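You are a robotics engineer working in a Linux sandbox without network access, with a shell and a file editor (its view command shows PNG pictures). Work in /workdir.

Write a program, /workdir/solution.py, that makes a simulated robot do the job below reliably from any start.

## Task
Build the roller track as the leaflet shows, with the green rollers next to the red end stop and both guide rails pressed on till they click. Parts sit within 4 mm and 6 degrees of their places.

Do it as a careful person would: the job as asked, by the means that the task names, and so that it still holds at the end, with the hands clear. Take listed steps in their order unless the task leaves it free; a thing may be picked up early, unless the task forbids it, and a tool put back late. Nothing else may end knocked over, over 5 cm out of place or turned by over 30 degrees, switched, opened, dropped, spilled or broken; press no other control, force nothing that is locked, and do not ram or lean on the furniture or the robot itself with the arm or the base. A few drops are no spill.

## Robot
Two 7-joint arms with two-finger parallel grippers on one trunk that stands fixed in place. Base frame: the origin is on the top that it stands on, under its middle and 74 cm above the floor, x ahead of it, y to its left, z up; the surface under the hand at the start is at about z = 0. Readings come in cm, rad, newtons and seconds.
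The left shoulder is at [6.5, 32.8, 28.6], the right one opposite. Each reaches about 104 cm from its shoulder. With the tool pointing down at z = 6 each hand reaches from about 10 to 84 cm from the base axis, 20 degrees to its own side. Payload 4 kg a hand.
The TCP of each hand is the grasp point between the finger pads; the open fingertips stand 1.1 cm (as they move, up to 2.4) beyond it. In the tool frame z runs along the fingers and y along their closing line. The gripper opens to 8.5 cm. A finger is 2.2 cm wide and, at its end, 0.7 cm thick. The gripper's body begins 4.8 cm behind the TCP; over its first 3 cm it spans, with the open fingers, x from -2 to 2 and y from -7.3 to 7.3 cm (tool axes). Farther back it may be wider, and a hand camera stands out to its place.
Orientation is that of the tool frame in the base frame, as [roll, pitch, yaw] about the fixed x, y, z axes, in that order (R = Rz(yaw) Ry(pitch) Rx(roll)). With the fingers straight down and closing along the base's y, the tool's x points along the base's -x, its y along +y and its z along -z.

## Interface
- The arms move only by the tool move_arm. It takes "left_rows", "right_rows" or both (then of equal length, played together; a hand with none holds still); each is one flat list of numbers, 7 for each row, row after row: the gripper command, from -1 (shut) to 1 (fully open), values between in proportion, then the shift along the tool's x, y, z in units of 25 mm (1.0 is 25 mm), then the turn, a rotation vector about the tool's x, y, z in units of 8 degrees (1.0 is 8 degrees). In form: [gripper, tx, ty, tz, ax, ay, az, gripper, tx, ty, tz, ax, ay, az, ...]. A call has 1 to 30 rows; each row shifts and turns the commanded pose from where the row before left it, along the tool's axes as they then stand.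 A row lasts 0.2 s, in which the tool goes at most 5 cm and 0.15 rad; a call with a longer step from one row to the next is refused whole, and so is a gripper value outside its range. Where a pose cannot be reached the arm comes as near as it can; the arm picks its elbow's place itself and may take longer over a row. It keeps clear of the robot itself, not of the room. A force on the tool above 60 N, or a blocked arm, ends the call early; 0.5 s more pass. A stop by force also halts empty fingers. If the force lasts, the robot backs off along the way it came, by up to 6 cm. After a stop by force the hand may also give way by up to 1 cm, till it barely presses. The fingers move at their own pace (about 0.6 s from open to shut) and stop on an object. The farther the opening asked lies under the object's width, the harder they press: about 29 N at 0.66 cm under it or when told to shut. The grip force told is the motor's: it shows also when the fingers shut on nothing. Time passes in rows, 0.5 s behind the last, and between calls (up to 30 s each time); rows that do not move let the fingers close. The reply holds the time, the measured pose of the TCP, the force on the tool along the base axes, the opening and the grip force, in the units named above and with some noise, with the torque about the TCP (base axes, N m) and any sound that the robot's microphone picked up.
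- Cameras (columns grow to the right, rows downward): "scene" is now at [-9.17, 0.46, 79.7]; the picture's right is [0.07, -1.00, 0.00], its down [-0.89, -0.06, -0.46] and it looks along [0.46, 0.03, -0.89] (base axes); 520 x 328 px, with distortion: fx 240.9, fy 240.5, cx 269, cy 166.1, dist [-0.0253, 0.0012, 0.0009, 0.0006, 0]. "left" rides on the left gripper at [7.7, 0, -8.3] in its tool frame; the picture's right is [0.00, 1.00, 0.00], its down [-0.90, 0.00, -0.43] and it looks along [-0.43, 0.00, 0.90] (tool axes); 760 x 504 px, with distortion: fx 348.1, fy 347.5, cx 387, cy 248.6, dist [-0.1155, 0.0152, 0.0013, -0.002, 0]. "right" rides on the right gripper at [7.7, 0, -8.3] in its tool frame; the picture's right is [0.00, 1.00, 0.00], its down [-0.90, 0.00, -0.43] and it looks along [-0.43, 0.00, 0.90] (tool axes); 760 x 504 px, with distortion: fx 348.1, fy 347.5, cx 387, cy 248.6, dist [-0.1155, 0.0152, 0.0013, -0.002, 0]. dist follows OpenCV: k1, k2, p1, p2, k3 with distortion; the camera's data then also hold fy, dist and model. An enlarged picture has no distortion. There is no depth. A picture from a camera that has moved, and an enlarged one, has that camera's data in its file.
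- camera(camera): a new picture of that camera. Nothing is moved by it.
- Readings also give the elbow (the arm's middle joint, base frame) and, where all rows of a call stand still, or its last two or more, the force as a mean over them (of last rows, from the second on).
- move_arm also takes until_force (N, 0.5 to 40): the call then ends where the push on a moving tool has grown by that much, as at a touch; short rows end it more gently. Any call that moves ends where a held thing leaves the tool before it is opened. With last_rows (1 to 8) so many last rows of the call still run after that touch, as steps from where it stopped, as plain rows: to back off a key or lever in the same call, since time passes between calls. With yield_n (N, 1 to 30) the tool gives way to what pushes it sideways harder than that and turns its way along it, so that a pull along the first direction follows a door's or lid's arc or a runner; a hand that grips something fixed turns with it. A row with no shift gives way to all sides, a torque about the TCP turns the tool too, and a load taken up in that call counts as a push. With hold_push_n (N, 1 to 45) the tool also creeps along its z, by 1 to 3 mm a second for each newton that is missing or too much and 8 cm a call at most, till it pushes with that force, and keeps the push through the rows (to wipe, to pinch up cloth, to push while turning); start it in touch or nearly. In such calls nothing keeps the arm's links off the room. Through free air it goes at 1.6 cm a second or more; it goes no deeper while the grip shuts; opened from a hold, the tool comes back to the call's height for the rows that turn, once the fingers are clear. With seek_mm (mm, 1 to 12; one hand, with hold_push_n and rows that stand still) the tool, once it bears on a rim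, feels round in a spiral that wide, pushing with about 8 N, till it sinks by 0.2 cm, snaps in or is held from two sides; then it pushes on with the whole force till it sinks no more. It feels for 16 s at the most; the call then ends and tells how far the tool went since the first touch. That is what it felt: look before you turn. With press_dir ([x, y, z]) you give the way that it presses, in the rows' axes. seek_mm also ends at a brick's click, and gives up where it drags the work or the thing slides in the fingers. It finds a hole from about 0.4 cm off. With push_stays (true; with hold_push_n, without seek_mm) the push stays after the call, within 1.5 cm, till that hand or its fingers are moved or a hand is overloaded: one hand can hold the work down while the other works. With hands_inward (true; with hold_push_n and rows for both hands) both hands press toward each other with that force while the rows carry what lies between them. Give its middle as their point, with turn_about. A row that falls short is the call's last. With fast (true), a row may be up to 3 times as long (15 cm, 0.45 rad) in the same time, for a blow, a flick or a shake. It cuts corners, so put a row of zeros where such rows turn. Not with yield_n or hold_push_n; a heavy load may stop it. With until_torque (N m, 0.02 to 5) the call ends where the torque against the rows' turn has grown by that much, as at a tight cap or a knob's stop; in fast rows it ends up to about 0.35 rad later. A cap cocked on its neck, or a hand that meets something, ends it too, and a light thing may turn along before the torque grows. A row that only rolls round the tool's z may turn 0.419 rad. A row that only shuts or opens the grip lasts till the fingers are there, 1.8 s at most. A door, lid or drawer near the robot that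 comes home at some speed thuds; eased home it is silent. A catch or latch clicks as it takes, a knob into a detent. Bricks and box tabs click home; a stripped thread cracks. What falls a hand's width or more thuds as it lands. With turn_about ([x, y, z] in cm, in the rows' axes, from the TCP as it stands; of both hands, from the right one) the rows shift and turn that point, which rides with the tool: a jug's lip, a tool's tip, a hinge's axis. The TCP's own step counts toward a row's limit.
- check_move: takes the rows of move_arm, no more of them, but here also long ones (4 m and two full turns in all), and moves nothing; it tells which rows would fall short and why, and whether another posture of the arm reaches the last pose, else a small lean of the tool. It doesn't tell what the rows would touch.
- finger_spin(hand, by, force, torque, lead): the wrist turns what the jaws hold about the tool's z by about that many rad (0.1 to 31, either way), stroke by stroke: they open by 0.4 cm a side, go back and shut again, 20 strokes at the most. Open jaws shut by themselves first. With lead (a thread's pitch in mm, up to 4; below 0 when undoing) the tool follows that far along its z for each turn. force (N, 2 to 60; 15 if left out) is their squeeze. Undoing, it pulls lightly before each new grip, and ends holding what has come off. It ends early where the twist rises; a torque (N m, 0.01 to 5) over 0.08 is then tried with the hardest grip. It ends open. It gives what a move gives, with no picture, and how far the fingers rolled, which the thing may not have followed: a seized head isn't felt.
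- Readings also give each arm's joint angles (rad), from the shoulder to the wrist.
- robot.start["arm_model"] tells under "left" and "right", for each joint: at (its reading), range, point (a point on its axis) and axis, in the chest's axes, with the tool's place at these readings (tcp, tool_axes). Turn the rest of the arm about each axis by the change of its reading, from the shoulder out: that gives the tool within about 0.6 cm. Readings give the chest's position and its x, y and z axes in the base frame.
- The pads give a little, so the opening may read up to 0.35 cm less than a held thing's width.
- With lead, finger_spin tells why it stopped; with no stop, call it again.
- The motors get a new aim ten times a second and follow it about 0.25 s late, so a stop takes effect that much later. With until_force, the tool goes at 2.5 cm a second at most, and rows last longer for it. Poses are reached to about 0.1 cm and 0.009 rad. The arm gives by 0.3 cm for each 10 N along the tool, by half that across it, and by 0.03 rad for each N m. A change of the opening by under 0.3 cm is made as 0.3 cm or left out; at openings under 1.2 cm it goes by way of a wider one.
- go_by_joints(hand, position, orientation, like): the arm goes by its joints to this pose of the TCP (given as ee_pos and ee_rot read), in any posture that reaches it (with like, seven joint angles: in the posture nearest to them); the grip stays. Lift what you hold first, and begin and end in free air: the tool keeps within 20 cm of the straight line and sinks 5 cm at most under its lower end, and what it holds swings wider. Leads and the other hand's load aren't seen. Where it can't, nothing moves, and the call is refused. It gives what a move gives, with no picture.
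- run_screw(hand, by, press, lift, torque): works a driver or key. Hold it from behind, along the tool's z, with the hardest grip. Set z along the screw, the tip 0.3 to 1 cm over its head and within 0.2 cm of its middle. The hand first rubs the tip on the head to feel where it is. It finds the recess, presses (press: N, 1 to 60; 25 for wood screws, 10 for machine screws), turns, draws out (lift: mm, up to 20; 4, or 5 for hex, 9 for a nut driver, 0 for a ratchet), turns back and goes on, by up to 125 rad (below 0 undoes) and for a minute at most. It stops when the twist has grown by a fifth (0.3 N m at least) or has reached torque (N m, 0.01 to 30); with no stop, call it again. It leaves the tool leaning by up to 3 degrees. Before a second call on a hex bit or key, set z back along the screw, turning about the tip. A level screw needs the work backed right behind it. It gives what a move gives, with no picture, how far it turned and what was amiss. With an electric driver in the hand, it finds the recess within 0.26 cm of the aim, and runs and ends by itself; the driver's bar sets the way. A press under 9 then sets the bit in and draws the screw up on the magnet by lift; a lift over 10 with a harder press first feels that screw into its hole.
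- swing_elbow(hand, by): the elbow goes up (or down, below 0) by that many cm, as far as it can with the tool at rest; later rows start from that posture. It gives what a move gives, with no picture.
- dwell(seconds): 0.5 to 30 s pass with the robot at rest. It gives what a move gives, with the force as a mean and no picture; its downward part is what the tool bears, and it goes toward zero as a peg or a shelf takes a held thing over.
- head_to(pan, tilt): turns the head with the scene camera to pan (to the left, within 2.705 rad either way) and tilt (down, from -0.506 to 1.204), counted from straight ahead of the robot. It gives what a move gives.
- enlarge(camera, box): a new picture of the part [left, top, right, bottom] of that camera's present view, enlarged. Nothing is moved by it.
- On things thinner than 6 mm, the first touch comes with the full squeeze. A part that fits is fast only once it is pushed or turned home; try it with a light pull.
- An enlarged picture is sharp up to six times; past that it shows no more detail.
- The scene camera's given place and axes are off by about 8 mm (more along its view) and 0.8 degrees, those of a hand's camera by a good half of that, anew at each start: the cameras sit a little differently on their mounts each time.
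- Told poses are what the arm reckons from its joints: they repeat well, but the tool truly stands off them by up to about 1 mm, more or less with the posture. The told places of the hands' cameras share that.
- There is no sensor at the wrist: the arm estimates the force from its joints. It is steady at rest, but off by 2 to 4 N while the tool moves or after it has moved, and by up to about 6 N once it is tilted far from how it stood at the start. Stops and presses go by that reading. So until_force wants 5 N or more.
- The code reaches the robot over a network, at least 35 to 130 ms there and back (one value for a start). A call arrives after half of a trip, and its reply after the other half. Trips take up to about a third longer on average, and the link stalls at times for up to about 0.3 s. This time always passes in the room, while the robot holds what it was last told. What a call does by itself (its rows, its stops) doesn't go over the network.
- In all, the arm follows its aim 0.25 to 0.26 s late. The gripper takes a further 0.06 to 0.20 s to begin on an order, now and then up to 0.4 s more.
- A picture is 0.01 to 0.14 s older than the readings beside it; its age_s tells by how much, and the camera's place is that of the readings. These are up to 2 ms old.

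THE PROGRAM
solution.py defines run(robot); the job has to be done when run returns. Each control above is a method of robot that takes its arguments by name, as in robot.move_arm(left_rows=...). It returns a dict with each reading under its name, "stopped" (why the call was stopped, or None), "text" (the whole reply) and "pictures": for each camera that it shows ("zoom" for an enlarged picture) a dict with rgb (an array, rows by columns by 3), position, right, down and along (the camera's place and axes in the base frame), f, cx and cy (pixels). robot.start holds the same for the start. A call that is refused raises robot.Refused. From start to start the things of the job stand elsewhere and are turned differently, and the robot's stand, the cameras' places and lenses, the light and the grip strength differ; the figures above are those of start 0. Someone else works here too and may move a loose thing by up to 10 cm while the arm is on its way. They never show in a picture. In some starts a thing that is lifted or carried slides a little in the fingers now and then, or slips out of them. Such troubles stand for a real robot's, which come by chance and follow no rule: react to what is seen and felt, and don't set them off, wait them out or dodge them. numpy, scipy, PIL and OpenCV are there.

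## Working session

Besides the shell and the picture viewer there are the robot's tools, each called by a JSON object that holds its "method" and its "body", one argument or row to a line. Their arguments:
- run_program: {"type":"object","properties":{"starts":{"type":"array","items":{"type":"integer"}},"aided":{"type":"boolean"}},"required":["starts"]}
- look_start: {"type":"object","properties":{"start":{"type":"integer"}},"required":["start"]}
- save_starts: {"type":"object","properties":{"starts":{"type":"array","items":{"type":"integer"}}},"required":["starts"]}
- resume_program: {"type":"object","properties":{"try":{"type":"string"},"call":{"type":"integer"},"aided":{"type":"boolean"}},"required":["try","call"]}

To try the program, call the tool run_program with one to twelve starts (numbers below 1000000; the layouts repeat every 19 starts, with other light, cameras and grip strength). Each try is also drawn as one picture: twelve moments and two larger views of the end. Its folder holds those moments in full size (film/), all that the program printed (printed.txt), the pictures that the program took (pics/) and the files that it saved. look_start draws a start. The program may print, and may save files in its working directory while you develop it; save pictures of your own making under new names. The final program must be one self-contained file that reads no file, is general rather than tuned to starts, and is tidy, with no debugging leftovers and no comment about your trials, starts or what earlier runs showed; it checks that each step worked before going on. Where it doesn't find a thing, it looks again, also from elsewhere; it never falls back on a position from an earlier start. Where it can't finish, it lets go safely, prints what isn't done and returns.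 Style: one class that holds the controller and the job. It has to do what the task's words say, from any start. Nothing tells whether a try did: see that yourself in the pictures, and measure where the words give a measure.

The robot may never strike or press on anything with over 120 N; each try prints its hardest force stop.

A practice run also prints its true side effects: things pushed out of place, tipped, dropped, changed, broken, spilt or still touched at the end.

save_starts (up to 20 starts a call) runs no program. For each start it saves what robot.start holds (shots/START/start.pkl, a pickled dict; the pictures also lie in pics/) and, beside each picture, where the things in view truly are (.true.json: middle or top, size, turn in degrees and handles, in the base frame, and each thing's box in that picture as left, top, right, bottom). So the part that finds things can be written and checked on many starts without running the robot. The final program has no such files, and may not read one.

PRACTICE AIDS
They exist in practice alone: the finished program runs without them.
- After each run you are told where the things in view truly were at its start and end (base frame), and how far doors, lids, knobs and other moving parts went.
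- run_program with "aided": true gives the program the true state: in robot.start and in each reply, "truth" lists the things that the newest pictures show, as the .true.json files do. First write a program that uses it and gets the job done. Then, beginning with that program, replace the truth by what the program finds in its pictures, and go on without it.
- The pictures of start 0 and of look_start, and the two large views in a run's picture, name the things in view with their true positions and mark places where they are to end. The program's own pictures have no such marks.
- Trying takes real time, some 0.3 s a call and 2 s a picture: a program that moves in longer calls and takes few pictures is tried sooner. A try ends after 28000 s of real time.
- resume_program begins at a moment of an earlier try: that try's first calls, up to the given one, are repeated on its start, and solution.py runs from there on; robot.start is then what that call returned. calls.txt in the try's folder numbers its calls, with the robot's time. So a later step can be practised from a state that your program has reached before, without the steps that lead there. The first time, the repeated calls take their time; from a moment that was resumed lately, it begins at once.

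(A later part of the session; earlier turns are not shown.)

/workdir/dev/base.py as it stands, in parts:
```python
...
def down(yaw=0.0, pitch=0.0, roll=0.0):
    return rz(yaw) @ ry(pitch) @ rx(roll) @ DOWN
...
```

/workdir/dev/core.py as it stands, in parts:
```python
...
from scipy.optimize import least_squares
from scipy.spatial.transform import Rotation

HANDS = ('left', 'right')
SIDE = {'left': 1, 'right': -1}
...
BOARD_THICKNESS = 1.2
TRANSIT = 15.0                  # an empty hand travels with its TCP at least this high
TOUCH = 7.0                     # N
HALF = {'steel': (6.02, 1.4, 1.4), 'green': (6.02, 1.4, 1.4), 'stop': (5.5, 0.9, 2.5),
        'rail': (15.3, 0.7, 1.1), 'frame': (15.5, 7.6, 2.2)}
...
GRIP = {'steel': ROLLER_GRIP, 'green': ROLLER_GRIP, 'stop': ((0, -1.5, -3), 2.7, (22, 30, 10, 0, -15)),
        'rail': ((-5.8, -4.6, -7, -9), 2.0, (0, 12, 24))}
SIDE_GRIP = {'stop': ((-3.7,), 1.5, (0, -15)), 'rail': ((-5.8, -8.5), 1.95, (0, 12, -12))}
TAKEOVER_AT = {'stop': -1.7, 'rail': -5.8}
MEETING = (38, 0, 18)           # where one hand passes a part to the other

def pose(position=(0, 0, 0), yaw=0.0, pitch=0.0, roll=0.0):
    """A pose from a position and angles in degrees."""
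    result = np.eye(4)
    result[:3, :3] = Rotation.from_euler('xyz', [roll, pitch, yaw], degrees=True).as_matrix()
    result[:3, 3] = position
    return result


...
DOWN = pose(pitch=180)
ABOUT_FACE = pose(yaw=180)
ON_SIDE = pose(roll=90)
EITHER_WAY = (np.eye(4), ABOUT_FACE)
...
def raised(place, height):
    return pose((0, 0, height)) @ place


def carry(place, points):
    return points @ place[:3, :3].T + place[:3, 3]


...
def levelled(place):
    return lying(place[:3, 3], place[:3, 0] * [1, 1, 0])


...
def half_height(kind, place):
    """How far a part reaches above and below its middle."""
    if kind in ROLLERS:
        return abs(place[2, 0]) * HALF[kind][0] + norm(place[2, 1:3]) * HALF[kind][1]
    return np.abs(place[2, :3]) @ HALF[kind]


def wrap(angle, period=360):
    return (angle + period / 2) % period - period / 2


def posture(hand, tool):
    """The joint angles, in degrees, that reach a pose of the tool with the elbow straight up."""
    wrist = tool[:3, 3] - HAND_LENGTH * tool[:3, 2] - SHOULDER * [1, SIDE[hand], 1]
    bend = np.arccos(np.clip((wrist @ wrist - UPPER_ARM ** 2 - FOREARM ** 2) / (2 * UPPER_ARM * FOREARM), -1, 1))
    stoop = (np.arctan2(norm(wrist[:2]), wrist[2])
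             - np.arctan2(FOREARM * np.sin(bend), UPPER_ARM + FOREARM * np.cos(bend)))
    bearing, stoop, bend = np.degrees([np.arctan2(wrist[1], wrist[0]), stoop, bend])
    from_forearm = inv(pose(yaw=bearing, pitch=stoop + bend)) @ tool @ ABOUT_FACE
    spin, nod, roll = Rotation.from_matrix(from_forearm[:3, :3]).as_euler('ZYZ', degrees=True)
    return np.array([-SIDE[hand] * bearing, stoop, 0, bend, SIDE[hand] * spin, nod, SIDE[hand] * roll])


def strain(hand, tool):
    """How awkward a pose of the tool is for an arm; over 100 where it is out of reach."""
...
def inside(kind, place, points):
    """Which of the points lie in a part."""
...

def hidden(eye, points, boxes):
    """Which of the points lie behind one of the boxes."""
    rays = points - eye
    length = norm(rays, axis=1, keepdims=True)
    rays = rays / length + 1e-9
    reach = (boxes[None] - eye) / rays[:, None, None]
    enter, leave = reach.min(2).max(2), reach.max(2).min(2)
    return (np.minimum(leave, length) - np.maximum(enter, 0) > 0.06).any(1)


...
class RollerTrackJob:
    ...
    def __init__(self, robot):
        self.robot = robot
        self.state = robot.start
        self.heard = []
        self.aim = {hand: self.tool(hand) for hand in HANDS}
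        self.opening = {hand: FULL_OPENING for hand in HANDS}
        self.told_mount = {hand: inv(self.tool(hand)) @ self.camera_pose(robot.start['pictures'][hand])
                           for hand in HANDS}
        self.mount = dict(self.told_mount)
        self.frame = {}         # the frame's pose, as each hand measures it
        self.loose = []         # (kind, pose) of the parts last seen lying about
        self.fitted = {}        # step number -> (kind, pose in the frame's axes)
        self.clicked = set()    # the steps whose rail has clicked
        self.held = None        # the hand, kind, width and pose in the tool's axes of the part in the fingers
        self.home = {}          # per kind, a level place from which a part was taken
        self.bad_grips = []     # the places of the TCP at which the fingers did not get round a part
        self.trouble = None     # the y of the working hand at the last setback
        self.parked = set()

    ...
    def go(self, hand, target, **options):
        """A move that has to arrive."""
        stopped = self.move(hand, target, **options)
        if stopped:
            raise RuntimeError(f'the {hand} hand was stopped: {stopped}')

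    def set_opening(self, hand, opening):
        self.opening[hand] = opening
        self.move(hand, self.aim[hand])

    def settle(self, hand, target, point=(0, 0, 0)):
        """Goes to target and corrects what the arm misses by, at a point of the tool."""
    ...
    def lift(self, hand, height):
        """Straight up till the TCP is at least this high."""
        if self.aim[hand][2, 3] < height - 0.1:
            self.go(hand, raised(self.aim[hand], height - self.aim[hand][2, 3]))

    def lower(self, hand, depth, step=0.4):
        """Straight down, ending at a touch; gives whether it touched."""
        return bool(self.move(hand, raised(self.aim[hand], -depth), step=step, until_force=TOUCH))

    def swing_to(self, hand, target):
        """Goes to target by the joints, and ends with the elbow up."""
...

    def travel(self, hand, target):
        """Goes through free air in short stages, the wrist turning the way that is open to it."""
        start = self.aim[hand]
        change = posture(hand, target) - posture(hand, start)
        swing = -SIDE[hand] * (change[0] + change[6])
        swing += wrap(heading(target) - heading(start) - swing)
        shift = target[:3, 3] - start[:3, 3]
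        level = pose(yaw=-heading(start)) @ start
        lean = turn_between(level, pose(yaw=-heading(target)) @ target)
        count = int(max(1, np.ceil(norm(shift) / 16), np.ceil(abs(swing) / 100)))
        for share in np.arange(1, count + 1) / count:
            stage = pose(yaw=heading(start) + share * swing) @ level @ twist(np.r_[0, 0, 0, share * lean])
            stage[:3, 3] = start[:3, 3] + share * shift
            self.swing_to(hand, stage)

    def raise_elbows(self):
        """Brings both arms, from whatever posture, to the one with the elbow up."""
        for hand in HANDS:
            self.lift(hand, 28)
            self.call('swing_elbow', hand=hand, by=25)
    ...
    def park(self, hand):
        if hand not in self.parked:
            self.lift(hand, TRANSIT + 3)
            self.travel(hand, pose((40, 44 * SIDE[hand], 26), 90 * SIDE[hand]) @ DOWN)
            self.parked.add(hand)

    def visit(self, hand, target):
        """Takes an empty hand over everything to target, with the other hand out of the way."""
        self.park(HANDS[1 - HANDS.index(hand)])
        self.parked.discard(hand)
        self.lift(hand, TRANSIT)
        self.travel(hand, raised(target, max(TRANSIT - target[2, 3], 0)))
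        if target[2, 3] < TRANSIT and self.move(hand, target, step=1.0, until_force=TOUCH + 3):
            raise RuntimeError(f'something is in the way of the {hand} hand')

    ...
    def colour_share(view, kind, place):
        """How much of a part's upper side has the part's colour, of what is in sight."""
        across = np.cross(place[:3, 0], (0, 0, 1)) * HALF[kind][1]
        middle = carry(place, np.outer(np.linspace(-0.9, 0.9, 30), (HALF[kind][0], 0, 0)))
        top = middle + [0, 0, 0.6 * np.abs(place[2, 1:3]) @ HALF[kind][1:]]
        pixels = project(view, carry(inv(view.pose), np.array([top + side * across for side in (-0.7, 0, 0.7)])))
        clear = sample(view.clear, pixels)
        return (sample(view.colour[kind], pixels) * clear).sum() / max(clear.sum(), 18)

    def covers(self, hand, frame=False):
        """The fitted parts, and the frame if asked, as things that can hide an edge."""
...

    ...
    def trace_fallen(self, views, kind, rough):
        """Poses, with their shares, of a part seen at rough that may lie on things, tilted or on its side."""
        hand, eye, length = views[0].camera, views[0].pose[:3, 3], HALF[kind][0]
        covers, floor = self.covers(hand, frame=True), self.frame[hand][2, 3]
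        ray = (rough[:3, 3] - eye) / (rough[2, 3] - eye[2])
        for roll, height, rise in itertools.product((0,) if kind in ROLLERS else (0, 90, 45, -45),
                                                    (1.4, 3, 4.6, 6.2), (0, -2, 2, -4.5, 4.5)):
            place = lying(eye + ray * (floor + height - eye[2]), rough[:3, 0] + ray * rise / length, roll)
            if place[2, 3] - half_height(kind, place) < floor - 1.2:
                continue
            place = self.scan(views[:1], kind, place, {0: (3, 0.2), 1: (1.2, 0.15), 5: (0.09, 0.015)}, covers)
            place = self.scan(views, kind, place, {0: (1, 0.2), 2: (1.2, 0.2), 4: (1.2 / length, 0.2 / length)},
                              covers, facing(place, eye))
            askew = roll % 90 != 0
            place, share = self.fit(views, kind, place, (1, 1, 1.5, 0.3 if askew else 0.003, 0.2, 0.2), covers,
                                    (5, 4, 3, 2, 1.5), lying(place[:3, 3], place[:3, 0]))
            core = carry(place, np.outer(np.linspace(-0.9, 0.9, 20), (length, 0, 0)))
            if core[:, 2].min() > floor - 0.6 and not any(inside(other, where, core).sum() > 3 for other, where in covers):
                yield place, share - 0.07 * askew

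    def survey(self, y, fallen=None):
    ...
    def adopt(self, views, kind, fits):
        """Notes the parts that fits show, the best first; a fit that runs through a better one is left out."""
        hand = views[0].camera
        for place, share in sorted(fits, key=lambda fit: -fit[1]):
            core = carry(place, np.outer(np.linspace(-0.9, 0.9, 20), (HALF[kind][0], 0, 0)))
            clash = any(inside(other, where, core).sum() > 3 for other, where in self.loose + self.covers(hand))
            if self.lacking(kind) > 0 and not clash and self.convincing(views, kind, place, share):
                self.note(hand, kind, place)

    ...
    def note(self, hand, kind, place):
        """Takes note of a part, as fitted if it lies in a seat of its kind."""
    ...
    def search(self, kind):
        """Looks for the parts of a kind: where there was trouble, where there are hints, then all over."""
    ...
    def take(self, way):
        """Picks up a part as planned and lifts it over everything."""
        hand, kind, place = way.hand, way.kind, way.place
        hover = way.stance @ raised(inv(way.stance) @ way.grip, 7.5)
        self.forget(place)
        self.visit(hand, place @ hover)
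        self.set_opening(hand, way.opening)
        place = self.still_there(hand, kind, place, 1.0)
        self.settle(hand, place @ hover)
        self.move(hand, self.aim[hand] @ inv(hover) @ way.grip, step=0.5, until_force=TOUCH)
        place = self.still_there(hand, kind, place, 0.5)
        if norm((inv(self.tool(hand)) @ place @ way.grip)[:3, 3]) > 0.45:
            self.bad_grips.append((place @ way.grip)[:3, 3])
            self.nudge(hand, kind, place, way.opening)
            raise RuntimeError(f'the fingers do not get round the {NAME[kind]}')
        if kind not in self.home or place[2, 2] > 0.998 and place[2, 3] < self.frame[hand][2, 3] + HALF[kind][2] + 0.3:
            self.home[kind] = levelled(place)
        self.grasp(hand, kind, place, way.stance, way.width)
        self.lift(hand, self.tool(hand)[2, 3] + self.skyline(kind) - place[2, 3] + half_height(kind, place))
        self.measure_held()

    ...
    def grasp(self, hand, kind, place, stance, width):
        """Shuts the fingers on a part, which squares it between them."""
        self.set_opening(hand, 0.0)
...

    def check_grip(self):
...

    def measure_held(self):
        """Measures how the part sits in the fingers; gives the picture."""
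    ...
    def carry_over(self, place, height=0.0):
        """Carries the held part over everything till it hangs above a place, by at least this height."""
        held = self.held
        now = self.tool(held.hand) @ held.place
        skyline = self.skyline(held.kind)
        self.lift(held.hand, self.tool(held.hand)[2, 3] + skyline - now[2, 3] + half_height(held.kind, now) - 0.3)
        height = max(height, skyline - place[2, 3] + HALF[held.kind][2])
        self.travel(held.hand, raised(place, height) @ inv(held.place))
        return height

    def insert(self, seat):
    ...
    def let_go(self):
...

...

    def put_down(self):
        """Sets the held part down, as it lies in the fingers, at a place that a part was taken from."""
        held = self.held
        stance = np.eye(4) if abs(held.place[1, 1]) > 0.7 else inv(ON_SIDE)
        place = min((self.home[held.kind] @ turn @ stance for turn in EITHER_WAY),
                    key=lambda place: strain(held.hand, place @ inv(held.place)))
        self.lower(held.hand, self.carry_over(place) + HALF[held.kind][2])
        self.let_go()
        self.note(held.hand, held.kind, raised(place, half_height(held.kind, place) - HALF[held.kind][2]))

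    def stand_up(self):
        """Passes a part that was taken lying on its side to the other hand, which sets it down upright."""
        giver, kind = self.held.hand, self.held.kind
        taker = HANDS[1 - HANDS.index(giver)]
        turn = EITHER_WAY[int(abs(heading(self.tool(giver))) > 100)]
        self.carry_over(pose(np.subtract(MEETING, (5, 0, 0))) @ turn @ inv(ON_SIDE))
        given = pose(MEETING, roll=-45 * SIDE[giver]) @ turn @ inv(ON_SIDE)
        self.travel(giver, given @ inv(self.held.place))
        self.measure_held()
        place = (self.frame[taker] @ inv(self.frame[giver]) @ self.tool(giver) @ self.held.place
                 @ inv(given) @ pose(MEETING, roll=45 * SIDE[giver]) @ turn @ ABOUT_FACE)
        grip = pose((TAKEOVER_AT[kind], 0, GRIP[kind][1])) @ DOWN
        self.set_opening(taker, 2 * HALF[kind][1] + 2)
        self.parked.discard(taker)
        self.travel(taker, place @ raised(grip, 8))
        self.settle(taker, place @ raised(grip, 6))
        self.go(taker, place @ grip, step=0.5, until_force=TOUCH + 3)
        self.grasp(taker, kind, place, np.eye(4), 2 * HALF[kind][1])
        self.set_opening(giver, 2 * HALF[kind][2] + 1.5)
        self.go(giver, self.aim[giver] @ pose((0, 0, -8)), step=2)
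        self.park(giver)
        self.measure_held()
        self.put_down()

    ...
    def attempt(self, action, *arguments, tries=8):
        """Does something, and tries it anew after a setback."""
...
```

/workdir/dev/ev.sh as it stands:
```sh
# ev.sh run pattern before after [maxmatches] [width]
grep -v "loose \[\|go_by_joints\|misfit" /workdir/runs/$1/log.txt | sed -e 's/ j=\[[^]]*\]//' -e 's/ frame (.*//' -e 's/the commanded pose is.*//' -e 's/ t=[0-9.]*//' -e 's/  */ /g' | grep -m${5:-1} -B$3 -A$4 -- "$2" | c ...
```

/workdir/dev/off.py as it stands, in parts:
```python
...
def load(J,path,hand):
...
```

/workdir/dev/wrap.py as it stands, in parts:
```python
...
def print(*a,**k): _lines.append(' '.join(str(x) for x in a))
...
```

```bash
cd /workdir/dev; cp core.py core_v2.py; cat > ed1.py <<'E'
import re
s=open('core.py').read()
def rep(a,b,n=1):
    global s
    assert s.count(a)==n,(s.count(a),a)
    s=s.replace(a,b)
def fun(name,new):
    global s
    m=re.search(r'    def %s\(.*?(?=\n    def |\n    @|\n    # ---|\n\n\ndef )'%name,s,re.S)
    s=s[:m.start()]+new.strip('\n')+'\n'+s[m.end():]
rep("MEETING = (38, 0, 18) ","MEETING = (35, 0, 18) ")
rep('''def wrap(angle''','''def spine(kind, place):
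    """Points along a part's long axis."""
    return carry(place, np.outer(np.linspace(-0.9, 0.9, 20), (HALF[kind][0], 0, 0)))


def wrap(angle''')
rep('''def hidden(eye''','''def runs_through(kind, place, things):
    """Whether a part at a place would run through one of the things, given as (kind, pose)."""
    return any(inside(other, where, spine(kind, place)).sum() > 3 for other, where in things)


def hidden(eye''')
rep("""        self.home = {}          # per kind, a level place from which a part was taken
""","")
rep('''        if kind not in self.home or place[2, 2] > 0.998 and place[2, 3] < self.frame[hand][2, 3] + HALF[kind][2] + 0.3:
            self.home[kind] = levelled(place)
''','')
rep('''            core = carry(place, np.outer(np.linspace(-0.9, 0.9, 20), (length, 0, 0)))
            if core[:, 2].min() > floor - 0.6 and not any(inside(other, where, core).sum() > 3 for other, where in covers):
                yield place, share - 0.07 * askew
''','''            sunk = floor - place[2, 3] + half_height(kind, place)
            if sunk < BOARD_THICKNESS + 0.5 and not runs_through(kind, place, covers):
                yield place, share - 0.07 * askew - 0.15 * (sunk > 0.4)
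''')
rep('''            core = carry(place, np.outer(np.linspace(-0.9, 0.9, 20), (HALF[kind][0], 0, 0)))
            clash = any(inside(other, where, core).sum() > 3 for other, where in self.loose + self.covers(hand))
''','''            clash = runs_through(kind, place, self.loose + self.covers(hand))
''')
rep('''        middle = carry(place, np.outer(np.linspace(-0.9, 0.9, 30), (HALF[kind][0], 0, 0)))
        top = middle + [0, 0,''','''        top = spine(kind, place) + [0, 0,''')
rep("max(clear.sum(), 18)","max(clear.sum(), 12)")
rep('''        """Goes through free air in short stages, the wrist turning the way that is open to it."""
        start = self.aim[hand]
''','''        """Goes through free air in short stages, the wrist turning the way that is open to it."""
        self.unroll(hand)
        start = self.aim[hand]
''')
rep('''            self.swing_to(hand, stage)

''','''            try:
                self.swing_to(hand, stage)
            except self.robot.Refused:
                self.go(hand, stage)

''')
rep('''    def travel(self''','''    def unroll(self, hand):
        """Backs off a hand that is rolled to point sideways, and turns it till it points down."""
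        tool = self.aim[hand]
        if abs(tool[2, 1]) > 0.8:
            roll = np.degrees(np.arctan2(tool[2, 1], -tool[2, 2]))
            self.go(hand, tool @ pose((0, 0, -8)), step=2)
            self.go(hand, raised(tool @ pose((0, 0, -24), roll=roll), 4))

    def travel(self''')
fun('put_down','''
    def put_down(self):
        """Sets the held part down, as it lies in the fingers, where there is room beside the frame."""
        held = self.held
        hand, kind, frame = held.hand, held.kind, self.frame[held.hand]
        stance = np.eye(4) if abs(held.place[1, 1]) > 0.7 else inv(ON_SIDE)
        play = 0.8 * (HALF['frame'][0] - HALF[kind][0])

        def drawback(place):
            room = min([5.5] + [cdist(spine(kind, place), spine(*other)).min() for other in self.loose])
            return strain(hand, place @ inv(held.place)) + abs(place[1, 3]) / 3 - 10 * room

        spots = itertools.product((0, -play, play), (-22, -18, -14, 14, 18, 22), EITHER_WAY)
        place = min((frame @ pose((x, y, half_height(kind, stance))) @ turn @ stance for x, y, turn in spots),
                    key=drawback)
        try:
            self.carry_over(place)
        except RuntimeError as problem:
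            print('Setback:', problem)
        self.check_grip()
        self.lower(hand, self.tool(hand)[2, 3] - frame[2, 3])
        place = self.tool(hand) @ held.place
        self.let_go()
        self.note(hand, kind, place)
''')
fun('stand_up','''
    def stand_up(self):
        """Turns a part upright that was taken lying on its side; the other hand sets it down."""
        giver, kind = self.held.hand, self.held.kind
        taker = other_than(giver)
        self.carry_over(pose(MEETING) @ ABOUT_FACE @ inv(ON_SIDE))
        given = pose(MEETING, roll=-90 * SIDE[giver]) @ ABOUT_FACE @ inv(ON_SIDE)
        self.go(giver, given @ inv(self.held.place))
        self.measure_held()
        place = (self.frame[taker] @ inv(self.frame[giver]) @ self.tool(giver) @ self.held.place
                 @ inv(given) @ pose(MEETING))
        grip = pose((TAKEOVER_AT[kind], 0, GRIP[kind][1])) @ DOWN
        self.set_opening(taker, 2 * HALF[kind][1] + 2)
        self.parked.discard(taker)
        self.travel(taker, place @ raised(grip, 8))
        self.settle(taker, place @ raised(grip, 6))
        self.go(taker, place @ grip, step=0.5, until_force=TOUCH + 3)
        self.grasp(taker, kind, place, np.eye(4), 2 * HALF[kind][1])
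        self.set_opening(giver, 2 * HALF[kind][2] + 1.5)
        self.park(giver)
        self.measure_held()
        self.put_down()
''')
rep("from scipy.spatial.transform","from scipy.spatial.distance import cdist\nfrom scipy.spatial.transform")
rep("self.park(HANDS[1 - HANDS.index(hand)])","self.park(other_than(hand))")
rep('''def posture(hand''','''def other_than(hand):
    return HANDS[1 - HANDS.index(hand)]


def posture(hand''')
rep('''        self.travel(held.hand, raised(place, height) @ inv(held.place))
        return height
''','''        self.park(other_than(held.hand))
        self.travel(held.hand, raised(place, height) @ inv(held.place))
''')
open('core.py','w').write(s)
E
python3 ed1.py && cat > t24.py <<'E'
from core import *
for giver in HANDS:
  for kind in ('stop','rail'):
    grip=ON_SIDE@pose((SIDE_GRIP[kind][0][0],0,SIDE_GRIP[kind][1]))@DOWN
    for a in (0,15,30,45,60,75,90):
        t=pose(MEETING,roll=-a*SIDE[giver])@ABOUT_FACE@inv(ON_SIDE)@grip
        print(giver,kind,a,t[:3,3].round(1),t[:3,2].round(1),posture(giver,t).round(),round(strain(giver,t),1))
    roll=np.degrees(np.arctan2(t[2,1],-t[2,2]))
    for f in (0,.33,.66,1):
        u=raised(t@pose((0,0,-8-16*f),roll=roll*f),4*f); print('  back',u[:3,3].round(1),u[:3,2].round(1),posture(giver,u).round())
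    t=pose(MEETING)@pose((TAKEOVER_AT[kind],0,GRIP[kind][1]))@DOWN; print('  taker',posture(other_than(giver),t).round())
import pickle
s=pickle.load(open('/workdir/shots/0/start.pkl','rb'))
for h in HANDS: print(np.degrees(s['arm_model'][h]['range']).round().tolist())
E
python3 t24.py
```

```text
left stop 0 [38.7 -0.  19.5] [-0.  0. -1.] [ 46.  27.   0.  93.  -0.  60. -46.] 20.8
left stop 15 [38.7  0.4 19.4] [-0.  -0.3 -1. ] [ 37.  21.   0. 105. -17.  46. -26.] 20.6
left stop 30 [38.7  0.7 19.3] [-0.  -0.5 -0.9] [ 27.  20.   0. 115. -44.  39.   6.] 20.6
left stop 45 [38.7  1.1 19.1] [-0.  -0.7 -0.7] [ 17.  23.   0. 123. -73.  45.  42.] 20.7
left stop 60 [38.7  1.3 18.8] [-0.  -0.9 -0.5] [  9.  33.   0. 129. -87.  59.  68.] 21.0
left stop 75 [38.7  1.4 18.4] [-0.  -1.  -0.3] [  3.  46.   0. 130. -92.  75.  86.] 21.3
left stop 90 [38.7  1.5 18. ] [-0. -1. -0.] [  1.  61.   0. 127. -91.  90.  98.] 21.5
  back [38.7  9.5 18. ] [-0. -1. -0.] [-13.  61.   0. 126. -77.  89.  96.]
  back [38.7 14.8 19.3] [-0.  -0.9 -0.5] [-15.  32.   0. 127. -65.  67.  69.]
  back [38.7 20.1 20.6] [ 0.  -0.5 -0.9] [ -5.  14.   0. 121. -38.  55.  30.]
  back [38.7 25.5 22. ] [ 0.  0. -1.] [ 13.   9.   0. 114.   0.  57. -13.]
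  taker [ 51.  22.   0.  99.   0.  59. 129.]
left rail 0 [40.8 -0.  20. ] [-0.  0. -1.] [ 44.  28.   0.  90.  -0.  62. -44.] 23.9
left rail 15 [40.8  0.5 19.9] [-0.  -0.3 -1. ] [ 35.  23.   0. 101. -16.  48. -25.] 23.8
left rail 30 [40.8  1.  19.7] [-0.  -0.5 -0.9] [ 26.  21.   0. 112. -43.  42.   6.] 23.7
left rail 45 [40.8  1.4 19.4] [-0.  -0.7 -0.7] [ 16.  25.   0. 120. -69.  47.  40.] 23.9
left rail 60 [40.8  1.7 19. ] [-0.  -0.9 -0.5] [  7.  34.   0. 125. -85.  60.  65.] 24.1
left rail 75 [40.8  1.9 18.5] [-0.  -1.  -0.3] [  2.  46.   0. 126. -90.  75.  82.] 24.4
left rail 90 [40.8  2.  18. ] [-0. -1. -0.] [  0.  61.   0. 123. -90.  90.  94.] 24.6
  back [40.8 10.  18. ] [-0. -1. -0.] [-13.  60.   0. 122. -77.  90.  92.]
  back [40.8 15.2 19.3] [-0.  -0.9 -0.5] [-15.  34.   0. 123. -65.  68.  66.]
  back [40.8 20.5 20.6] [ 0.  -0.5 -0.9] [ -5.  16.   0. 117. -38.  56.  30.]
  back [40.8 26.  22. ] [ 0.  0. -1.] [ 12.  12.   0. 110.   0.  58. -12.]
  taker [ 55.  19.   0. 104.  -0.  57. 125.]
right stop 0 [38.7 -0.  19.5] [-0.  0. -1.] [ 46.  27.   0.  93.  -0.  60. -46.] 20.8
right stop 15 [38.7 -0.4 19.4] [-0.   0.3 -1. ] [ 37.  21.   0. 105. -17.  46. -26.] 20.6
right stop 30 [38.7 -0.8 19.3] [-0.   0.5 -0.9] [ 27.  20.   0. 115. -44.  39.   6.] 20.6
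right stop 45 [38.7 -1.1 19.1] [-0.   0.7 -0.7] [ 17.  23.   0. 123. -73.  45.  42.] 20.7
right stop 60 [38.7 -1.3 18.8] [-0.   0.9 -0.5] [  9.  33.   0. 129. -87.  59.  68.] 21.0
right stop 75 [38.7 -1.4 18.4] [-0.   1.  -0.3] [  3.  46.   0. 130. -92.  75.  86.] 21.3
right stop 90 [38.7 -1.5 18. ] [-0.  1. -0.] [  1.  61.   0. 127. -91.  90.  98.] 21.5
  back [38.7 -9.5 18. ] [-0.  1. -0.] [-13.  61.   0. 126. -77.  89.  96.]
  back [ 38.7 -14.8  19.3] [-0.   0.9 -0.5] [-15.  32.   0. 127. -65.  67.  69.]
  back [ 38.7 -20.1  20.6] [-0.   0.5 -0.9] [ -5.  14.   0. 121. -38.  55.  30.]
  back [ 38.7 -25.5  22. ] [-0.  0. -1.] [ 13.   9.   0. 114.  -0.  57. -13.]
  taker [ 51.  22.   0.  99.   0.  59. 129.]
right rail 0 [40.8 -0.  20. ] [-0.  0. -1.] [ 44.  28.   0.  90.  -0.  62. -44.] 23.9
right rail 15 [40.8 -0.5 19.9] [-0.   0.3 -1. ] [ 35.  23.   0. 101. -16.  48. -25.] 23.8
right rail 30 [40.8 -1.  19.7] [-0.   0.5 -0.9] [ 26.  21.   0. 112. -43.  42.   6.] 23.7
right rail 45 [40.8 -1.4 19.4] [-0.   0.7 -0.7] [ 16.  25.   0. 120. -69.  47.  40.] 23.9
right rail 60 [40.8 -1.7 19. ] [-0.   0.9 -0.5] [  7.  34.   0. 125. -85.  60.  65.] 24.1
right rail 75 [40.8 -1.9 18.5] [-0.   1.  -0.3] [  2.  46.   0. 126. -90.  75.  82.] 24.4
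right rail 90 [40.8 -2.  18. ] [-0.  1. -0.] [  0.  61.   0. 123. -90.  90.  94.] 24.6
  back [ 40.8 -10.   18. ] [-0.  1. -0.] [-13.  60.   0. 122. -77.  90.  92.]
  back [ 40.8 -15.2  19.3] [-0.   0.9 -0.5] [-15.  34.   0. 123. -65.  68.  66.]
  back [ 40.8 -20.5  20.6] [-0.   0.5 -0.9] [ -5.  16.   0. 117. -38.  56.  30.]
  back [ 40.8 -26.   22. ] [-0.  0. -1.] [ 12.  12.   0. 110.  -0.  58. -12.]
  taker [ 55.  19.   0. 104.   0.  57. 125.]
[[-175.0, 175.0], [-126.0, 126.0], [-175.0, 175.0], [2.0, 145.0], [-175.0, 175.0], [-117.0, 117.0], [-175.0, 175.0]]
[[-175.0, 175.0], [-126.0, 126.0], [-175.0, 175.0], [2.0, 145.0], [-175.0, 175.0], [-117.0, 117.0], [-175.0, 175.0]]
```

```bash
cd /workdir/dev; sed -i 's/^MEETING = (35, 0, 18) /MEETING = (35, 0, 20) /' core.py; cat > drop3.py <<'E'

SIGNS={6:1,7:1,8:-1}
class _Drop(_Dev):
    step=None; dropped=set()
    def do_step(self,step):
        self.step=step; return super().do_step(step)
    def build(self):
        self.attempt(self.raise_elbows, tries=2)
        rough = self.attempt(self.find_frame, tries=2)
        for hand in HANDS:
            self.attempt(self.calibrate, hand, rough, tries=3)
        self.trouble=None
        for step in range(6): self.fitted[step]=('steel',pose((-60,0,0)))
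        for step in (6,7,8): self.attempt(self.do_step, step)
    def insert(self, seat):
        if self.step in self.dropped: return super().insert(seat)
        self.dropped.add(self.step)
        held=self.held; hand,kind=held.hand,held.kind
        sign=SIGNS[self.step]*(1 if self.frame[hand][1,3]>12 else -1)
        spot=pose((32,self.frame[hand][1,3]-17,6.5),90 if hand=='left' else -90) if kind=='stop' else pose((32,self.frame[hand][1,3]-17,6.5),0)
        self.carry_over(spot)
        self.go(hand,raised(spot,4)@pose(roll=62*sign)@inv(held.place))
        self.go(hand,spot@pose(roll=62*sign)@inv(held.place))
        self.set_opening(hand,held.width+1.5); self.held=None
        self.lift(hand,TRANSIT)
        print(' DROP',kind,sign)
        raise RuntimeError('forced '+kind)
_CLS=_Drop
E
cd ..; cat dev/core.py dev/wrap.py dev/drop3.py > solution.py; python3 -m py_compile solution.py
```

```text
(no output)
```

{"method": "run_program", "body": {
  "starts": [0,8],
  "aided": true
}}

```text
start 0: the program ran to its end; ended at 334 s after 186 calls; force stops 0; side effects: none; picture: runs/022_start0/film.png
truly, at the start (base frame, cm): steel roller middle [32.5, 35.0, 2.6], turned 0.0 degrees; steel roller middle [44.5, 35.0, 2.6], turned 0.0 degrees; steel roller middle [32.5, -29.5, 2.6], turned 0.0 degrees; steel roller middle [44.5, -29.5, 2.6], turned 0.0 degrees; green brake roller middle [38.5, 35.0, 2.6], turned 0.0 degrees; green brake roller middle [38.5, -29.5, 2.6], turned 0.0 degrees; end stop middle [26.5, 35.0, 3.7], turned 0.0 degrees; guide rail middle [33.5, -14.5, 2.3], turned 0.0 degrees; guide rail middle [33.5, -18.9, 2.3], turned 0.0 degrees; track frame middle [32.5, 15.0, 4.1], turned 0.0 degrees; leaflet middle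 [59.9, 8.0, 13.3], turned -90.0 degrees; brown work board middle [32.5, 5.0, 0.9], turned -90.0 degrees
truly, at the end (base frame, cm): steel roller middle [32.5, 35.0, 2.6], turned 0.0 degrees; steel roller middle [44.5, 35.0, 2.6], turned 0.0 degrees; steel roller middle [32.5, -29.5, 2.6], turned 0.0 degrees; steel roller middle [44.5, -29.5, 2.6], turned 0.0 degrees; green brake roller middle [38.5, 35.0, 2.6], turned 0.0 degrees; green brake roller middle [38.5, -29.5, 2.6], turned 0.0 degrees; end stop middle [46.8, 14.9, 6.7], turned 0.0 degrees; guide rail middle [32.5, 21.8, 6.7], turned 0.0 degrees; guide rail middle [31.6, -2.7, 2.3], turned -1.0 degrees; brown work board middle [32.5, 5.0, 0.9], turned -90.0 degrees; track frame middle [32.5, 14.9, 4.1], turned 0.0 degrees; leaflet middle [59.9, 8.0, 13.3], turned -90.0 degrees; bundle of card pads middle [60.6, 57.0, 1.4], turned -87.0 degrees
Setback: the right hand was stopped: out of reach
Setback: the end stop is not where it was
Setback: forced rail
Setback: the right hand was stopped: out of reach
Setback: the right hand was stopped: out of reach
Setback: the right hand was stopped: out of reach
Setback: the right hand was stopped: out of reach
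Setback: the right hand was stopped: out of reach
Setback: the right hand was stopped: out of reach
Setback: the right hand was stopped: out of reach
Setback: the right hand was stopped: out of reach
Giving up: it has been tried too often
Setback: the right hand was stopped: out of reach
Setback: the right hand was stopped: out of reach
Setback: the right hand was stopped: out of reach
Giving up: it has been tried too often
Not done: guide rail of step 9
calls 186 pics 43 t 333.8 cpu 56 maxelb 35.6

start 8: the program ran to its end; ended at 306 s after 165 calls; force stops 0; side effects: none; picture: runs/022_start8/film.png
truly, at the start (base frame, cm): steel roller middle [32.5, 30.0, 2.6], turned 0.0 degrees; steel roller middle [44.5, 30.0, 2.6], turned 0.0 degrees; steel roller middle [32.5, -34.5, 2.6], turned 0.0 degrees; steel roller middle [44.5, -34.5, 2.6], turned 0.0 degrees; green brake roller middle [38.5, 30.0, 2.6], turned 0.0 degrees; green brake roller middle [38.5, -34.5, 2.6], turned 0.0 degrees; end stop middle [26.5, 30.0, 3.7], turned 0.0 degrees; guide rail middle [33.5, -19.5, 2.3], turned 0.0 degrees; guide rail middle [33.5, -23.9, 2.3], turned 0.0 degrees; leaflet middle [59.9, 3.0, 13.3], turned -90.0 degrees; brown work board middle [32.5, 0.0, 0.9], turned -90.0 degrees; track frame middle [32.5, 10.0, 4.1], turned 0.0 degrees; bundle of card pads middle [60.6, 52.0, 1.4], turned -87.0 degrees; orange t-shirt middle [59.7, -39.8, 4.0], its own corners (two of the hem, then the upper outer ends) [[55.3, -40.4, 0.6], [59.8, -40.5, 0.5], [65.2, -47.5, 0.5], [58.4, -28.7, 0.5]], the middle of its top edge [64.4, -38.2, 0.6], 19% lying open; white clothes tub middle [59.9, -39.0, 3.8], turned -90.0 degrees
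truly, at the end (base frame, cm): steel roller middle [32.5, 30.0, 2.6], turned 0.0 degrees; steel roller middle [44.5, 30.0, 2.6], turned 0.0 degrees; steel roller middle [32.5, -34.5, 2.6], turned 0.0 degrees; steel roller middle [44.5, -34.5, 2.6], turned 0.0 degrees; green brake roller middle [38.5, 30.0, 2.6], turned 0.0 degrees; green brake roller middle [38.5, -34.5, 2.6], turned 0.0 degrees; end stop middle [46.7, 10.0, 6.7], turned 180.0 degrees; guide rail middle [31.7, -8.0, 2.3], turned -1.0 degrees; guide rail middle [33.5, -23.9, 2.3], turned 0.0 degrees; brown work board middle [32.5, 0.0, 0.9], turned -90.0 degrees; track frame middle [32.5, 10.0, 4.1], turned 0.0 degrees; bundle of card pads middle [60.6, 52.0, 1.4], turned -87.0 degrees; leaflet middle [60.3, 2.9, 13.3], turned -90.0 degrees
Setback: forced stop
Setback: forced rail
Setback: the right hand was stopped: out of reach
Setback: the right hand was stopped: out of reach
Setback: the right hand was stopped: out of reach
Setback: the right hand was stopped: out of reach
Setback: the right hand was stopped: out of reach
Setback: the right hand was stopped: out of reach
Setback: the right hand was stopped: out of reach
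Giving up: it has been tried too often
Setback: the right hand was stopped: out of reach
Setback: the right hand was stopped: out of reach
Setback: the right hand was stopped: out of reach
Giving up: it has been tried too often
Not done: guide rail of step 8, guide rail of step 9
calls 165 pics 35 t 306.1 cpu 61 maxelb 35.71
```

```bash
cd /workdir; for s in 0 8; do echo == $s; grep -v "loose \[\|misfit" runs/022_start$s/log.txt | sed -e 's/ frame (.*//' -e 's/ t=[0-9.]*//' -e 's/  */ /g' | grep -B7 -A2 -m3 "stopped: out of" | cut -c1-330; done
```

```text
== 0
 TRUTH end stop (26.5, 35.0, 10.4) 0 0 (7.9, 12.9)
 [62] PIC 18 right (26.55 34.94 13.18 | 0.0 22.0 -89.9)
 inhand (0.11 0.02 2.74 | 0.0 23.0 0.1) at (26.53 35.00 10.43 | 0.0 -1.0 -90.0) sh [1.0, 1.0, 1.0]
 [63] go_by_joints right (28.32 22.64 13.15 | -0.3 22.4 -90.2) F[1.0, -0.2, -0.9] o=1.8 g=28.3 j=[62, 37, 0, 93, -19, 30, 42]
 [64] go_by_joints right (30.19 10.27 13.18 | -0.2 22.6 -90.2) F[1.6, -0.2, -0.8] o=1.8 g=29.4 j=[53, 27, 1, 112, -34, 25, 67]
 [65] go_by_joints right (32.04 -2.15 13.13 | -0.1 22.8 -90.0) F[-0.7, 0.2, 0.4] o=1.8 g=28.5 j=[34, 20, -1, 125, -44, 26, 92]
 [66] move_arm right (30.91 -2.09 12.51 | 30.3 20.3 -78.5) F[-0.6, -0.7, -1.9] o=1.8 g=28.3 j=[24, 27, -44, 145, -53, -36, 94] right hand out of reach, approached as far as the arm can: row 5 (row 5: joint 4 at its end (1 is at the shoulder); short by 0.3 cm and 0.105 rad)
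Setback: the right hand was stopped: out of reach
 [68] go_by_joints right (24.60 1.03 13.11 | -0.1 22.8 -0.1) F[0.6, 1.0, 0.1] o=1.8 g=28.9 j=[45, 33, -3, 100, -17, 62, 141]
 [69] move_arm right (24.51 1.04 7.24 | -0.2 22.8 -0.1) F[1.8, 0.6, -1.1] o=1.8 g=28.6 j=[44, 39, -4, 103, -17, 53, 143] TOUCH
--
 rail (33.47 -18.92 2.30 | -0.1 -0.1 0.1) share 1.10 col 0.97 ok
 TRUTH guide rail (33.5, -18.9, 12.3) 0 0 (11.2, 13.4)
 [169] PIC 43 right (27.62 -18.84 14.32 | -0.1 12.0 -0.0)
 inhand (-5.82 0.03 2.09 | -0.0 12.4 -0.1) at (33.46 -18.86 12.27 | -0.1 -0.4 0.1) sh [1.0, 1.0, 1.0]
 [170] go_by_joints right (26.94 -10.43 14.34 | -0.2 12.1 -0.0) F[2.4, -3.0, 1.0] o=1.39 g=28.7 j=[36, 20, -3, 117, -8, 51, 145]
 [171] go_by_joints right (26.14 -1.97 14.33 | -0.1 12.2 -0.1) F[1.4, -0.9, -0.6] o=1.39 g=29.2 j=[46, 26, -3, 108, -9, 54, 136]
 [175] move_arm right (26.26 -0.09 13.24 | -62.0 5.8 -11.0) F[-0.6, -2.9, 0.9] o=2.93 g=0.1 j=[71, 67, 14, 55, 2, 117, 114] right hand out of reach, approached as far as the arm can: row 2 (row 2: joint 6 at its end (1 is at the shoulder); short by 1.8 cm and 0.017 rad)
Setback: the right hand was stopped: out of reach
 [176] move_arm right (26.21 0.00 13.81 | -61.4 5.4 -10.4) F[3.1, -2.7, 0.2] o=2.93 g=0.0 j=[71, 66, 14, 56, 3, 117, 114] right hand out of reach, approached as far as the arm can: row 1 (row 1: joint 6 at its end (1 is at the shoulder); short by 1.1 cm and 0.017 rad)
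Setback: the right hand was stopped: out of reach
 [177] move_arm right (26.23 0.07 14.34 | -60.9 5.6 -10.3) F[0.6, -1.3, -1.8] o=2.93 g=0.0 j=[72, 66, 16, 56, 2, 117, 115] right hand out of reach, approached as far as the arm can: row 1 (row 1: joint 6 at its end (1 is at the shoulder); short by 0.7 cm and 0.0 rad)
Setback: the right hand was stopped: out of reach
== 8
 inhand (-5.94 -0.00 2.04 | -0.0 7.8 -0.0) at (33.46 -19.61 11.68 | 0.0 4.4 -0.2) sh [1.0, 1.0, 1.0]
 [151] go_by_joints right (26.04 -6.97 14.28 | 0.2 7.7 0.0) F[0.6, -1.6, -2.7] o=1.41 g=30.2 j=[44, 19, -3, 117, -6, 47, 137]
 DROP rail -1
Setback: forced rail
STEP 7 rail t 297.3
 SURVEY (np.float64(-5.07),) {'fallen': 'rail'}
 [156] move_arm right (26.78 -0.63 17.48 | -61.3 3.4 -6.6) F[1.1, -4.6, -0.4] o=2.92 g=0.1 j=[81, 65, 36, 59, -2, 117, 128] right hand out of reach, approached as far as the arm can: row 3 (row 3: joint 6 at its end (1 is at the shoulder); short by 0.8 cm and 0.017 rad)
Setback: the right hand was stopped: out of reach
STEP 7 rail t 299.2
 SURVEY (np.float64(-0.63),) {'fallen': 'rail'}
 [157] move_arm right (26.82 -0.38 17.69 | -60.8 3.0 -6.5) F[1.3, -4.7, -1.2] o=2.92 g=0.0 j=[81, 64, 34, 59, -2, 117, 127] right hand out of reach, approached as far as the arm can: row 1 (row 1: joint 6 at its end (1 is at the shoulder); short by 1.3 cm and 0.017 rad)
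Setback: the right hand was stopped: out of reach
STEP 7 rail t 300.0
 SURVEY (np.float64(-0.38),) {'fallen': 'rail'}
 [158] move_arm right (26.82 -0.07 17.93 | -60.2 3.0 -6.0) F[1.5, -5.3, -1.4] o=2.92 g=0.0 j=[81, 64, 34, 58, -1, 117, 127] right hand out of reach, approached as far as the arm can: row 1 (row 1: joint 6 at its end (1 is at the shoulder); short by 1.3 cm and 0.017 rad)
Setback: the right hand was stopped: out of reach
STEP 7 rail t 300.7
 SURVEY (np.float64(-0.07),) {'fallen': 'rail'}
```

```bash
cd /workdir; sh dev/ev.sh 022_start8 "forced stop" 0 50 1 140; echo ....;  sh dev/ev.sh 022_start0 "forced rail" 0 62 1 140 | grep -v "PIC"
```

```text
Setback: forced stop
STEP 6 stop t 142.8
 SURVEY (np.float64(-7.06),) {'fallen': 'stop'}
 [72] move_arm right (40.78 -10.12 18.58 | -63.8 10.1 -109.9) F[0.7, -2.0, -1.0] o=3.33 g=0.1 the right wrist leant on something, up to 22 N
 [73] move_arm right (54.01 -16.21 29.47 | -0.3 10.1 -110.2) F[0.8, 0.2, -1.1] o=3.33 g=0.0 the right wrist leant on something, up to 29 N
 TRUTH end stop (28.0, -7.2, 2.1) 4.0 90 (1.2, 3.0)
 [77] PIC 19 right (26.97 -10.05 20.97 | 0.0 0.0 -89.9)
 [79] PIC 20 right (39.03 -4.08 20.98 | -0.1 0.0 -89.9)
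 stop (27.96 -7.13 2.12 | 90.0 -0.1 90.0) share 0.84 col 1.00 ok
 take right stop (27.96 -7.13 2.12 | -90.0 0.1 -90.0) grip (-3.70 -1.50 0.00 | 90.0 0.0 -0.0) open 6.4 cost 27.2 SIDE
 [81] move_arm right (28.00 -3.44 11.14 | 0.0 0.0 -89.9) F[-0.6, -1.1, -0.1] o=8.51 g=0.1
 [83] PIC 21 right (28.00 -3.44 11.14 | 0.0 0.0 -89.9)
 stop (27.99 -7.16 2.08 | -90.0 0.0 -90.0) share 1.07 col 1.00 ok
 [85] move_arm right (27.99 -3.46 3.55 | 0.0 0.0 -89.9) F[0.9, 0.2, -0.7] o=6.44 g=0.1
 [86] PIC 22 right (27.99 -3.46 3.55 | 0.0 0.0 -89.9)
 stop (27.97 -7.20 2.07 | -90.0 0.0 -89.9) share 1.10 col 0.60 ok
 TRUTH end stop (28.0, -7.2, 8.8) -111.0 90 (7.9, 9.7)
 [89] PIC 23 right (28.00 -3.50 10.27 | 0.0 0.1 -89.9)
 inhand (-3.75 -1.50 -0.00 | 90.0 -0.2 0.3) at (27.99 -7.25 8.78 | -90.0 -0.2 -90.1) sh [1.0, 1.0, 1.0]
 TRUTH end stop (35.1, 0.0, 20.0) -91.0 0 (17.4, 22.5)
 [92] PIC 24 right (38.74 -1.49 19.98 | -90.1 0.3 179.3)
 inhand (-3.75 -1.51 -0.00 | 90.0 -0.2 0.4) at (34.99 0.04 19.97 | 179.9 0.1 179.7) sh [1.0, 1.0, 1.0]
 [98] move_arm left (33.42 -0.05 22.61 | 0.1 -0.1 -0.1) F[-0.2, 1.2, 1.7] o=3.77 g=0.0
 [105] PIC 25 left (33.41 -0.02 22.61 | 0.0 -0.1 -0.1)
 inhand (-1.63 0.01 2.72 | -0.1 0.2 0.0) at (35.06 -0.03 19.89 | 0.1 -0.3 -0.1) sh [1.0, 1.0, 1.0]
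 [107] move_arm left (30.80 -4.04 6.39 | 0.1 0.2 -0.1) F[-1.1, 0.3, 1.3] o=1.81 g=30.4 TOUCH
 take right stop (32.44 -4.04 3.67 | 0.2 -0.0 -0.1) grip (0.00 0.00 2.70 | 0.0 22.0 0.0) open 3.2 cost -2.6 
 [118] move_arm right (32.39 -4.06 13.84 | 0.5 22.2 0.0) F[1.5, 0.3, 0.2] o=6.44 g=0.0
 TRUTH end stop (32.4, -4.1, 3.7) -90.0 0 (1.2, 6.2)
 [120] PIC 26 right (32.38 -4.06 13.84 | 0.5 22.2 0.0)
 stop (32.45 -4.04 3.66 | 0.2 -0.1 -0.2) share 1.10 col 0.90 ok
 [123] move_arm right (32.55 -4.07 6.37 | 0.5 22.2 0.0) F[1.1, 0.3, 0.1] o=3.15 g=0.1
 [124] PIC 27 right (32.55 -4.07 6.37 | 0.5 22.2 0.0)
 stop (32.45 -4.02 3.69 | 0.3 -0.1 -0.1) share 1.10 col 0.85 ok
 TRUTH end stop (32.5, -4.1, 10.5) -90.0 0 (7.9, 13.0)
 [127] PIC 28 right (32.53 -4.10 13.16 | 0.1 21.9 -0.2)
 inhand (0.15 -0.01 2.70 | -0.1 23.3 -0.2) at (32.45 -4.09 10.46 | 0.1 -1.4 -0.1) sh [1.0, 0.94, 0.94]
 TRUTH end stop (46.7, 10.0, 11.1) 180.0 1 (8.5, 13.7)
 [130] PIC 29 right (46.74 9.86 13.81 | 0.1 23.5 -90.2)
 inhand (0.13 -0.01 2.71 | -0.0 23.2 -0.0) at (46.75 10.00 11.10 | 0.1 0.3 -90.2) sh [0.94, 1.0, 1.0]
 TRUTH end stop (46.8, 10.0, 10.2) 180.0 1 (7.6, 12.8)
 [132] PIC 30 right (46.75 9.87 12.87 | 0.1 23.5 -90.3)
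 inhand (0.12 -0.00 2.72 | -0.0 23.1 -0.0) at (46.76 10.01 10.15 | 0.1 0.3 -90.3) sh [0.7, 0.98, 0.98]
 [133] move_arm right (46.73 9.89 9.48 | 0.1 23.1 -90.3) F[0.7, 0.1, -1.5] o=1.81 g=30.0 TOUCH
 TRUTH end stop (46.7, 10.0, 6.8) 180.0 0 (4.3, 9.3)
 [134] PIC 31 right (46.73 9.89 9.48 | 0.1 23.1 -90.3)
 inhand (0.14 0.00 2.69 | 0.0 23.7 0.1) at (46.73 10.00 6.79 | 0.1 -0.6 -90.5) sh [0.73, 1.0, 1.0]
 [137] PIC 32 right (46.65 9.82 14.93 | 0.1 23.0 -90.2)
 stop (46.69 10.02 6.70 | -0.0 0.1 89.5) share 1.10 col 0.99 ok
STEP 7 rail t 270.4
 take right rail (33.49 -19.51 2.29 | -0.1 0.0 -0.1) grip (-5.80 0.00 2.00 | 0.0 12.0 0.0) open 2.8 cost 1.3 
....
Setback: forced rail
STEP 7 rail t 232.5
 SURVEY (np.float64(-3.85),) {'fallen': 'rail'}
 TRUTH guide rail (31.3, -0.5, 2.3) -1.0 0 (1.2, 3.4)
 rail (31.31 -0.45 2.27 | 0.3 0.0 179.0) share 1.00 col 1.00 ok
 take right rail (31.31 -0.45 2.27 | -0.3 -0.0 -1.0) grip (-5.80 0.00 2.00 | 0.0 -0.0 0.0) open 2.8 cost -2.6 
 [131] move_arm right (25.49 -0.34 11.75 | -0.3 0.1 -1.0) F[2.1, -1.1, 0.4] o=8.52 g=0.1
 rail (31.31 -0.46 2.30 | -0.3 -0.0 -1.0) share 1.03 col 0.98 ok
 [136] move_arm right (25.46 -0.31 4.32 | -0.3 0.1 -1.0) F[0.8, -0.7, 1.9] o=2.81 g=0.1
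 rail (31.28 -0.44 2.28 | -0.3 -0.1 -1.0) share 0.96 col 0.97 ok
 TRUTH guide rail (31.3, -0.5, 12.3) -1.0 0 (11.1, 13.4)
 inhand (-5.81 0.02 2.09 | 0.0 0.5 -0.1) at (31.27 -0.45 12.20 | -0.3 -0.3 -0.9) sh [0.86, 0.99, 0.99]
 TRUTH guide rail (32.5, 21.8, 12.3) 0 0 (11.1, 13.5)
 inhand (-5.82 0.02 2.03 | 0.0 0.5 -0.1) at (32.43 21.85 12.31 | 0.1 -0.0 0.4) sh [0.99, 0.95, 0.95]
 TRUTH guide rail (32.5, 21.9, 8.7) 0 0 (7.5, 9.9)
 inhand (-5.81 0.02 2.01 | -0.0 0.6 -0.1) at (32.46 21.86 8.75 | 0.1 -0.1 0.4) sh [0.88, 0.95, 0.95]
 [146] move_arm right (26.64 21.87 8.86 | -0.1 0.2 0.3) F[0.9, 0.4, 1.0] o=1.39 g=28.7 TOUCH
 TRUTH guide rail (32.5, 21.9, 6.8) 0 0 (5.7, 8.0)
 inhand (-5.81 0.02 2.01 | -0.0 0.7 -0.0) at (32.47 21.89 6.90 | -0.1 -0.5 0.4) sh [0.85, 0.91, 0.91]
 rail (32.46 21.89 6.84 | 0.0 -0.1 0.2) share 1.10 col 0.98 ok
 [154] move_arm right (32.43 21.89 10.32 | -0.1 0.0 0.4) F[0.8, 0.0, 0.2] o=0.0 g=19.7 TOUCH
 [155] move_arm right (32.45 21.89 10.20 | 0.1 -0.1 0.4) F[-3.3, -10.1, 24.1] o=0.0 g=19.4 heard: snap
STEP 8 rail t 299.6
 take right rail (33.49 -18.91 2.30 | -0.1 -0.1 0.1) grip (-5.80 0.00 2.00 | 0.0 12.0 0.0) open 2.8 cost 1.2 
 [161] move_arm right (27.70 -18.88 11.80 | -0.2 12.0 -0.0) F[0.0, -0.4, 1.7] o=0.0 g=22.4
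 rail (33.48 -18.90 2.31 | -0.1 -0.1 0.1) share 1.10 col 0.98 ok
 [165] move_arm right (27.61 -18.89 4.32 | -0.2 12.0 -0.0) F[2.7, -2.5, 1.8] o=2.81 g=0.1
 rail (33.47 -18.92 2.30 | -0.1 -0.1 0.1) share 1.10 col 0.97 ok
 TRUTH guide rail (33.5, -18.9, 12.3) 0 0 (11.2, 13.4)
 inhand (-5.82 0.03 2.09 | -0.0 12.4 -0.1) at (33.46 -18.86 12.27 | -0.1 -0.4 0.1) sh [1.0, 1.0, 1.0]
 [175] move_arm right (26.26 -0.09 13.24 | -62.0 5.8 -11.0) F[-0.6, -2.9, 0.9] o=2.93 g=0.1 right hand out of reach, approached as far as th
Setback: the right hand was stopped: out of reach
 [176] move_arm right (26.21 0.00 13.81 | -61.4 5.4 -10.4) F[3.1, -2.7, 0.2] o=2.93 g=0.0 right hand out of reach, approached as far as the 
Setback: the right hand was stopped: out of reach
 [177] move_arm right (26.23 0.07 14.34 | -60.9 5.6 -10.3) F[0.6, -1.3, -1.8] o=2.93 g=0.0 right hand out of reach, approached as far as the
Setback: the right hand was stopped: out of reach
STEP 8 rail t 327.4
 SURVEY (np.float64(0.07),) {'fallen': 'rail'}
 [179] move_arm right (26.30 0.34 15.12 | -59.8 4.8 -9.7) F[1.4, -2.0, 1.7] o=2.93 g=0.1 right hand out of reach, approached as far as the a
Setback: the right hand was stopped: out of reach
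STEP 8 rail t 328.2
 SURVEY (np.float64(0.34),) {'fallen': 'rail'}
 [180] move_arm right (26.33 0.48 15.13 | -59.8 4.8 -9.7) F[1.8, -3.1, 1.0] o=2.93 g=0.1 right hand out of reach, approached as far as the a
Setback: the right hand was stopped: out of reach
STEP 8 rail t 329.0
 SURVEY (np.float64(0.48),) {'fallen': 'rail'}
 [181] move_arm right (26.37 0.57 15.19 | -59.8 4.8 -9.8) F[2.0, -2.9, 0.6] o=2.93 g=0.1 right hand out of reach, approached as far as the a
Setback: the right hand was stopped: out of reach
STEP 8 rail t 329.8
 SURVEY (np.float64(0.57),) {'fallen': 'rail'}
 [182] move_arm right (26.36 0.62 15.27 | -59.3 4.9 -9.7) F[1.0, -3.0, 0.2] o=2.93 g=0.0 right hand out of reach, approached as far as the a
```

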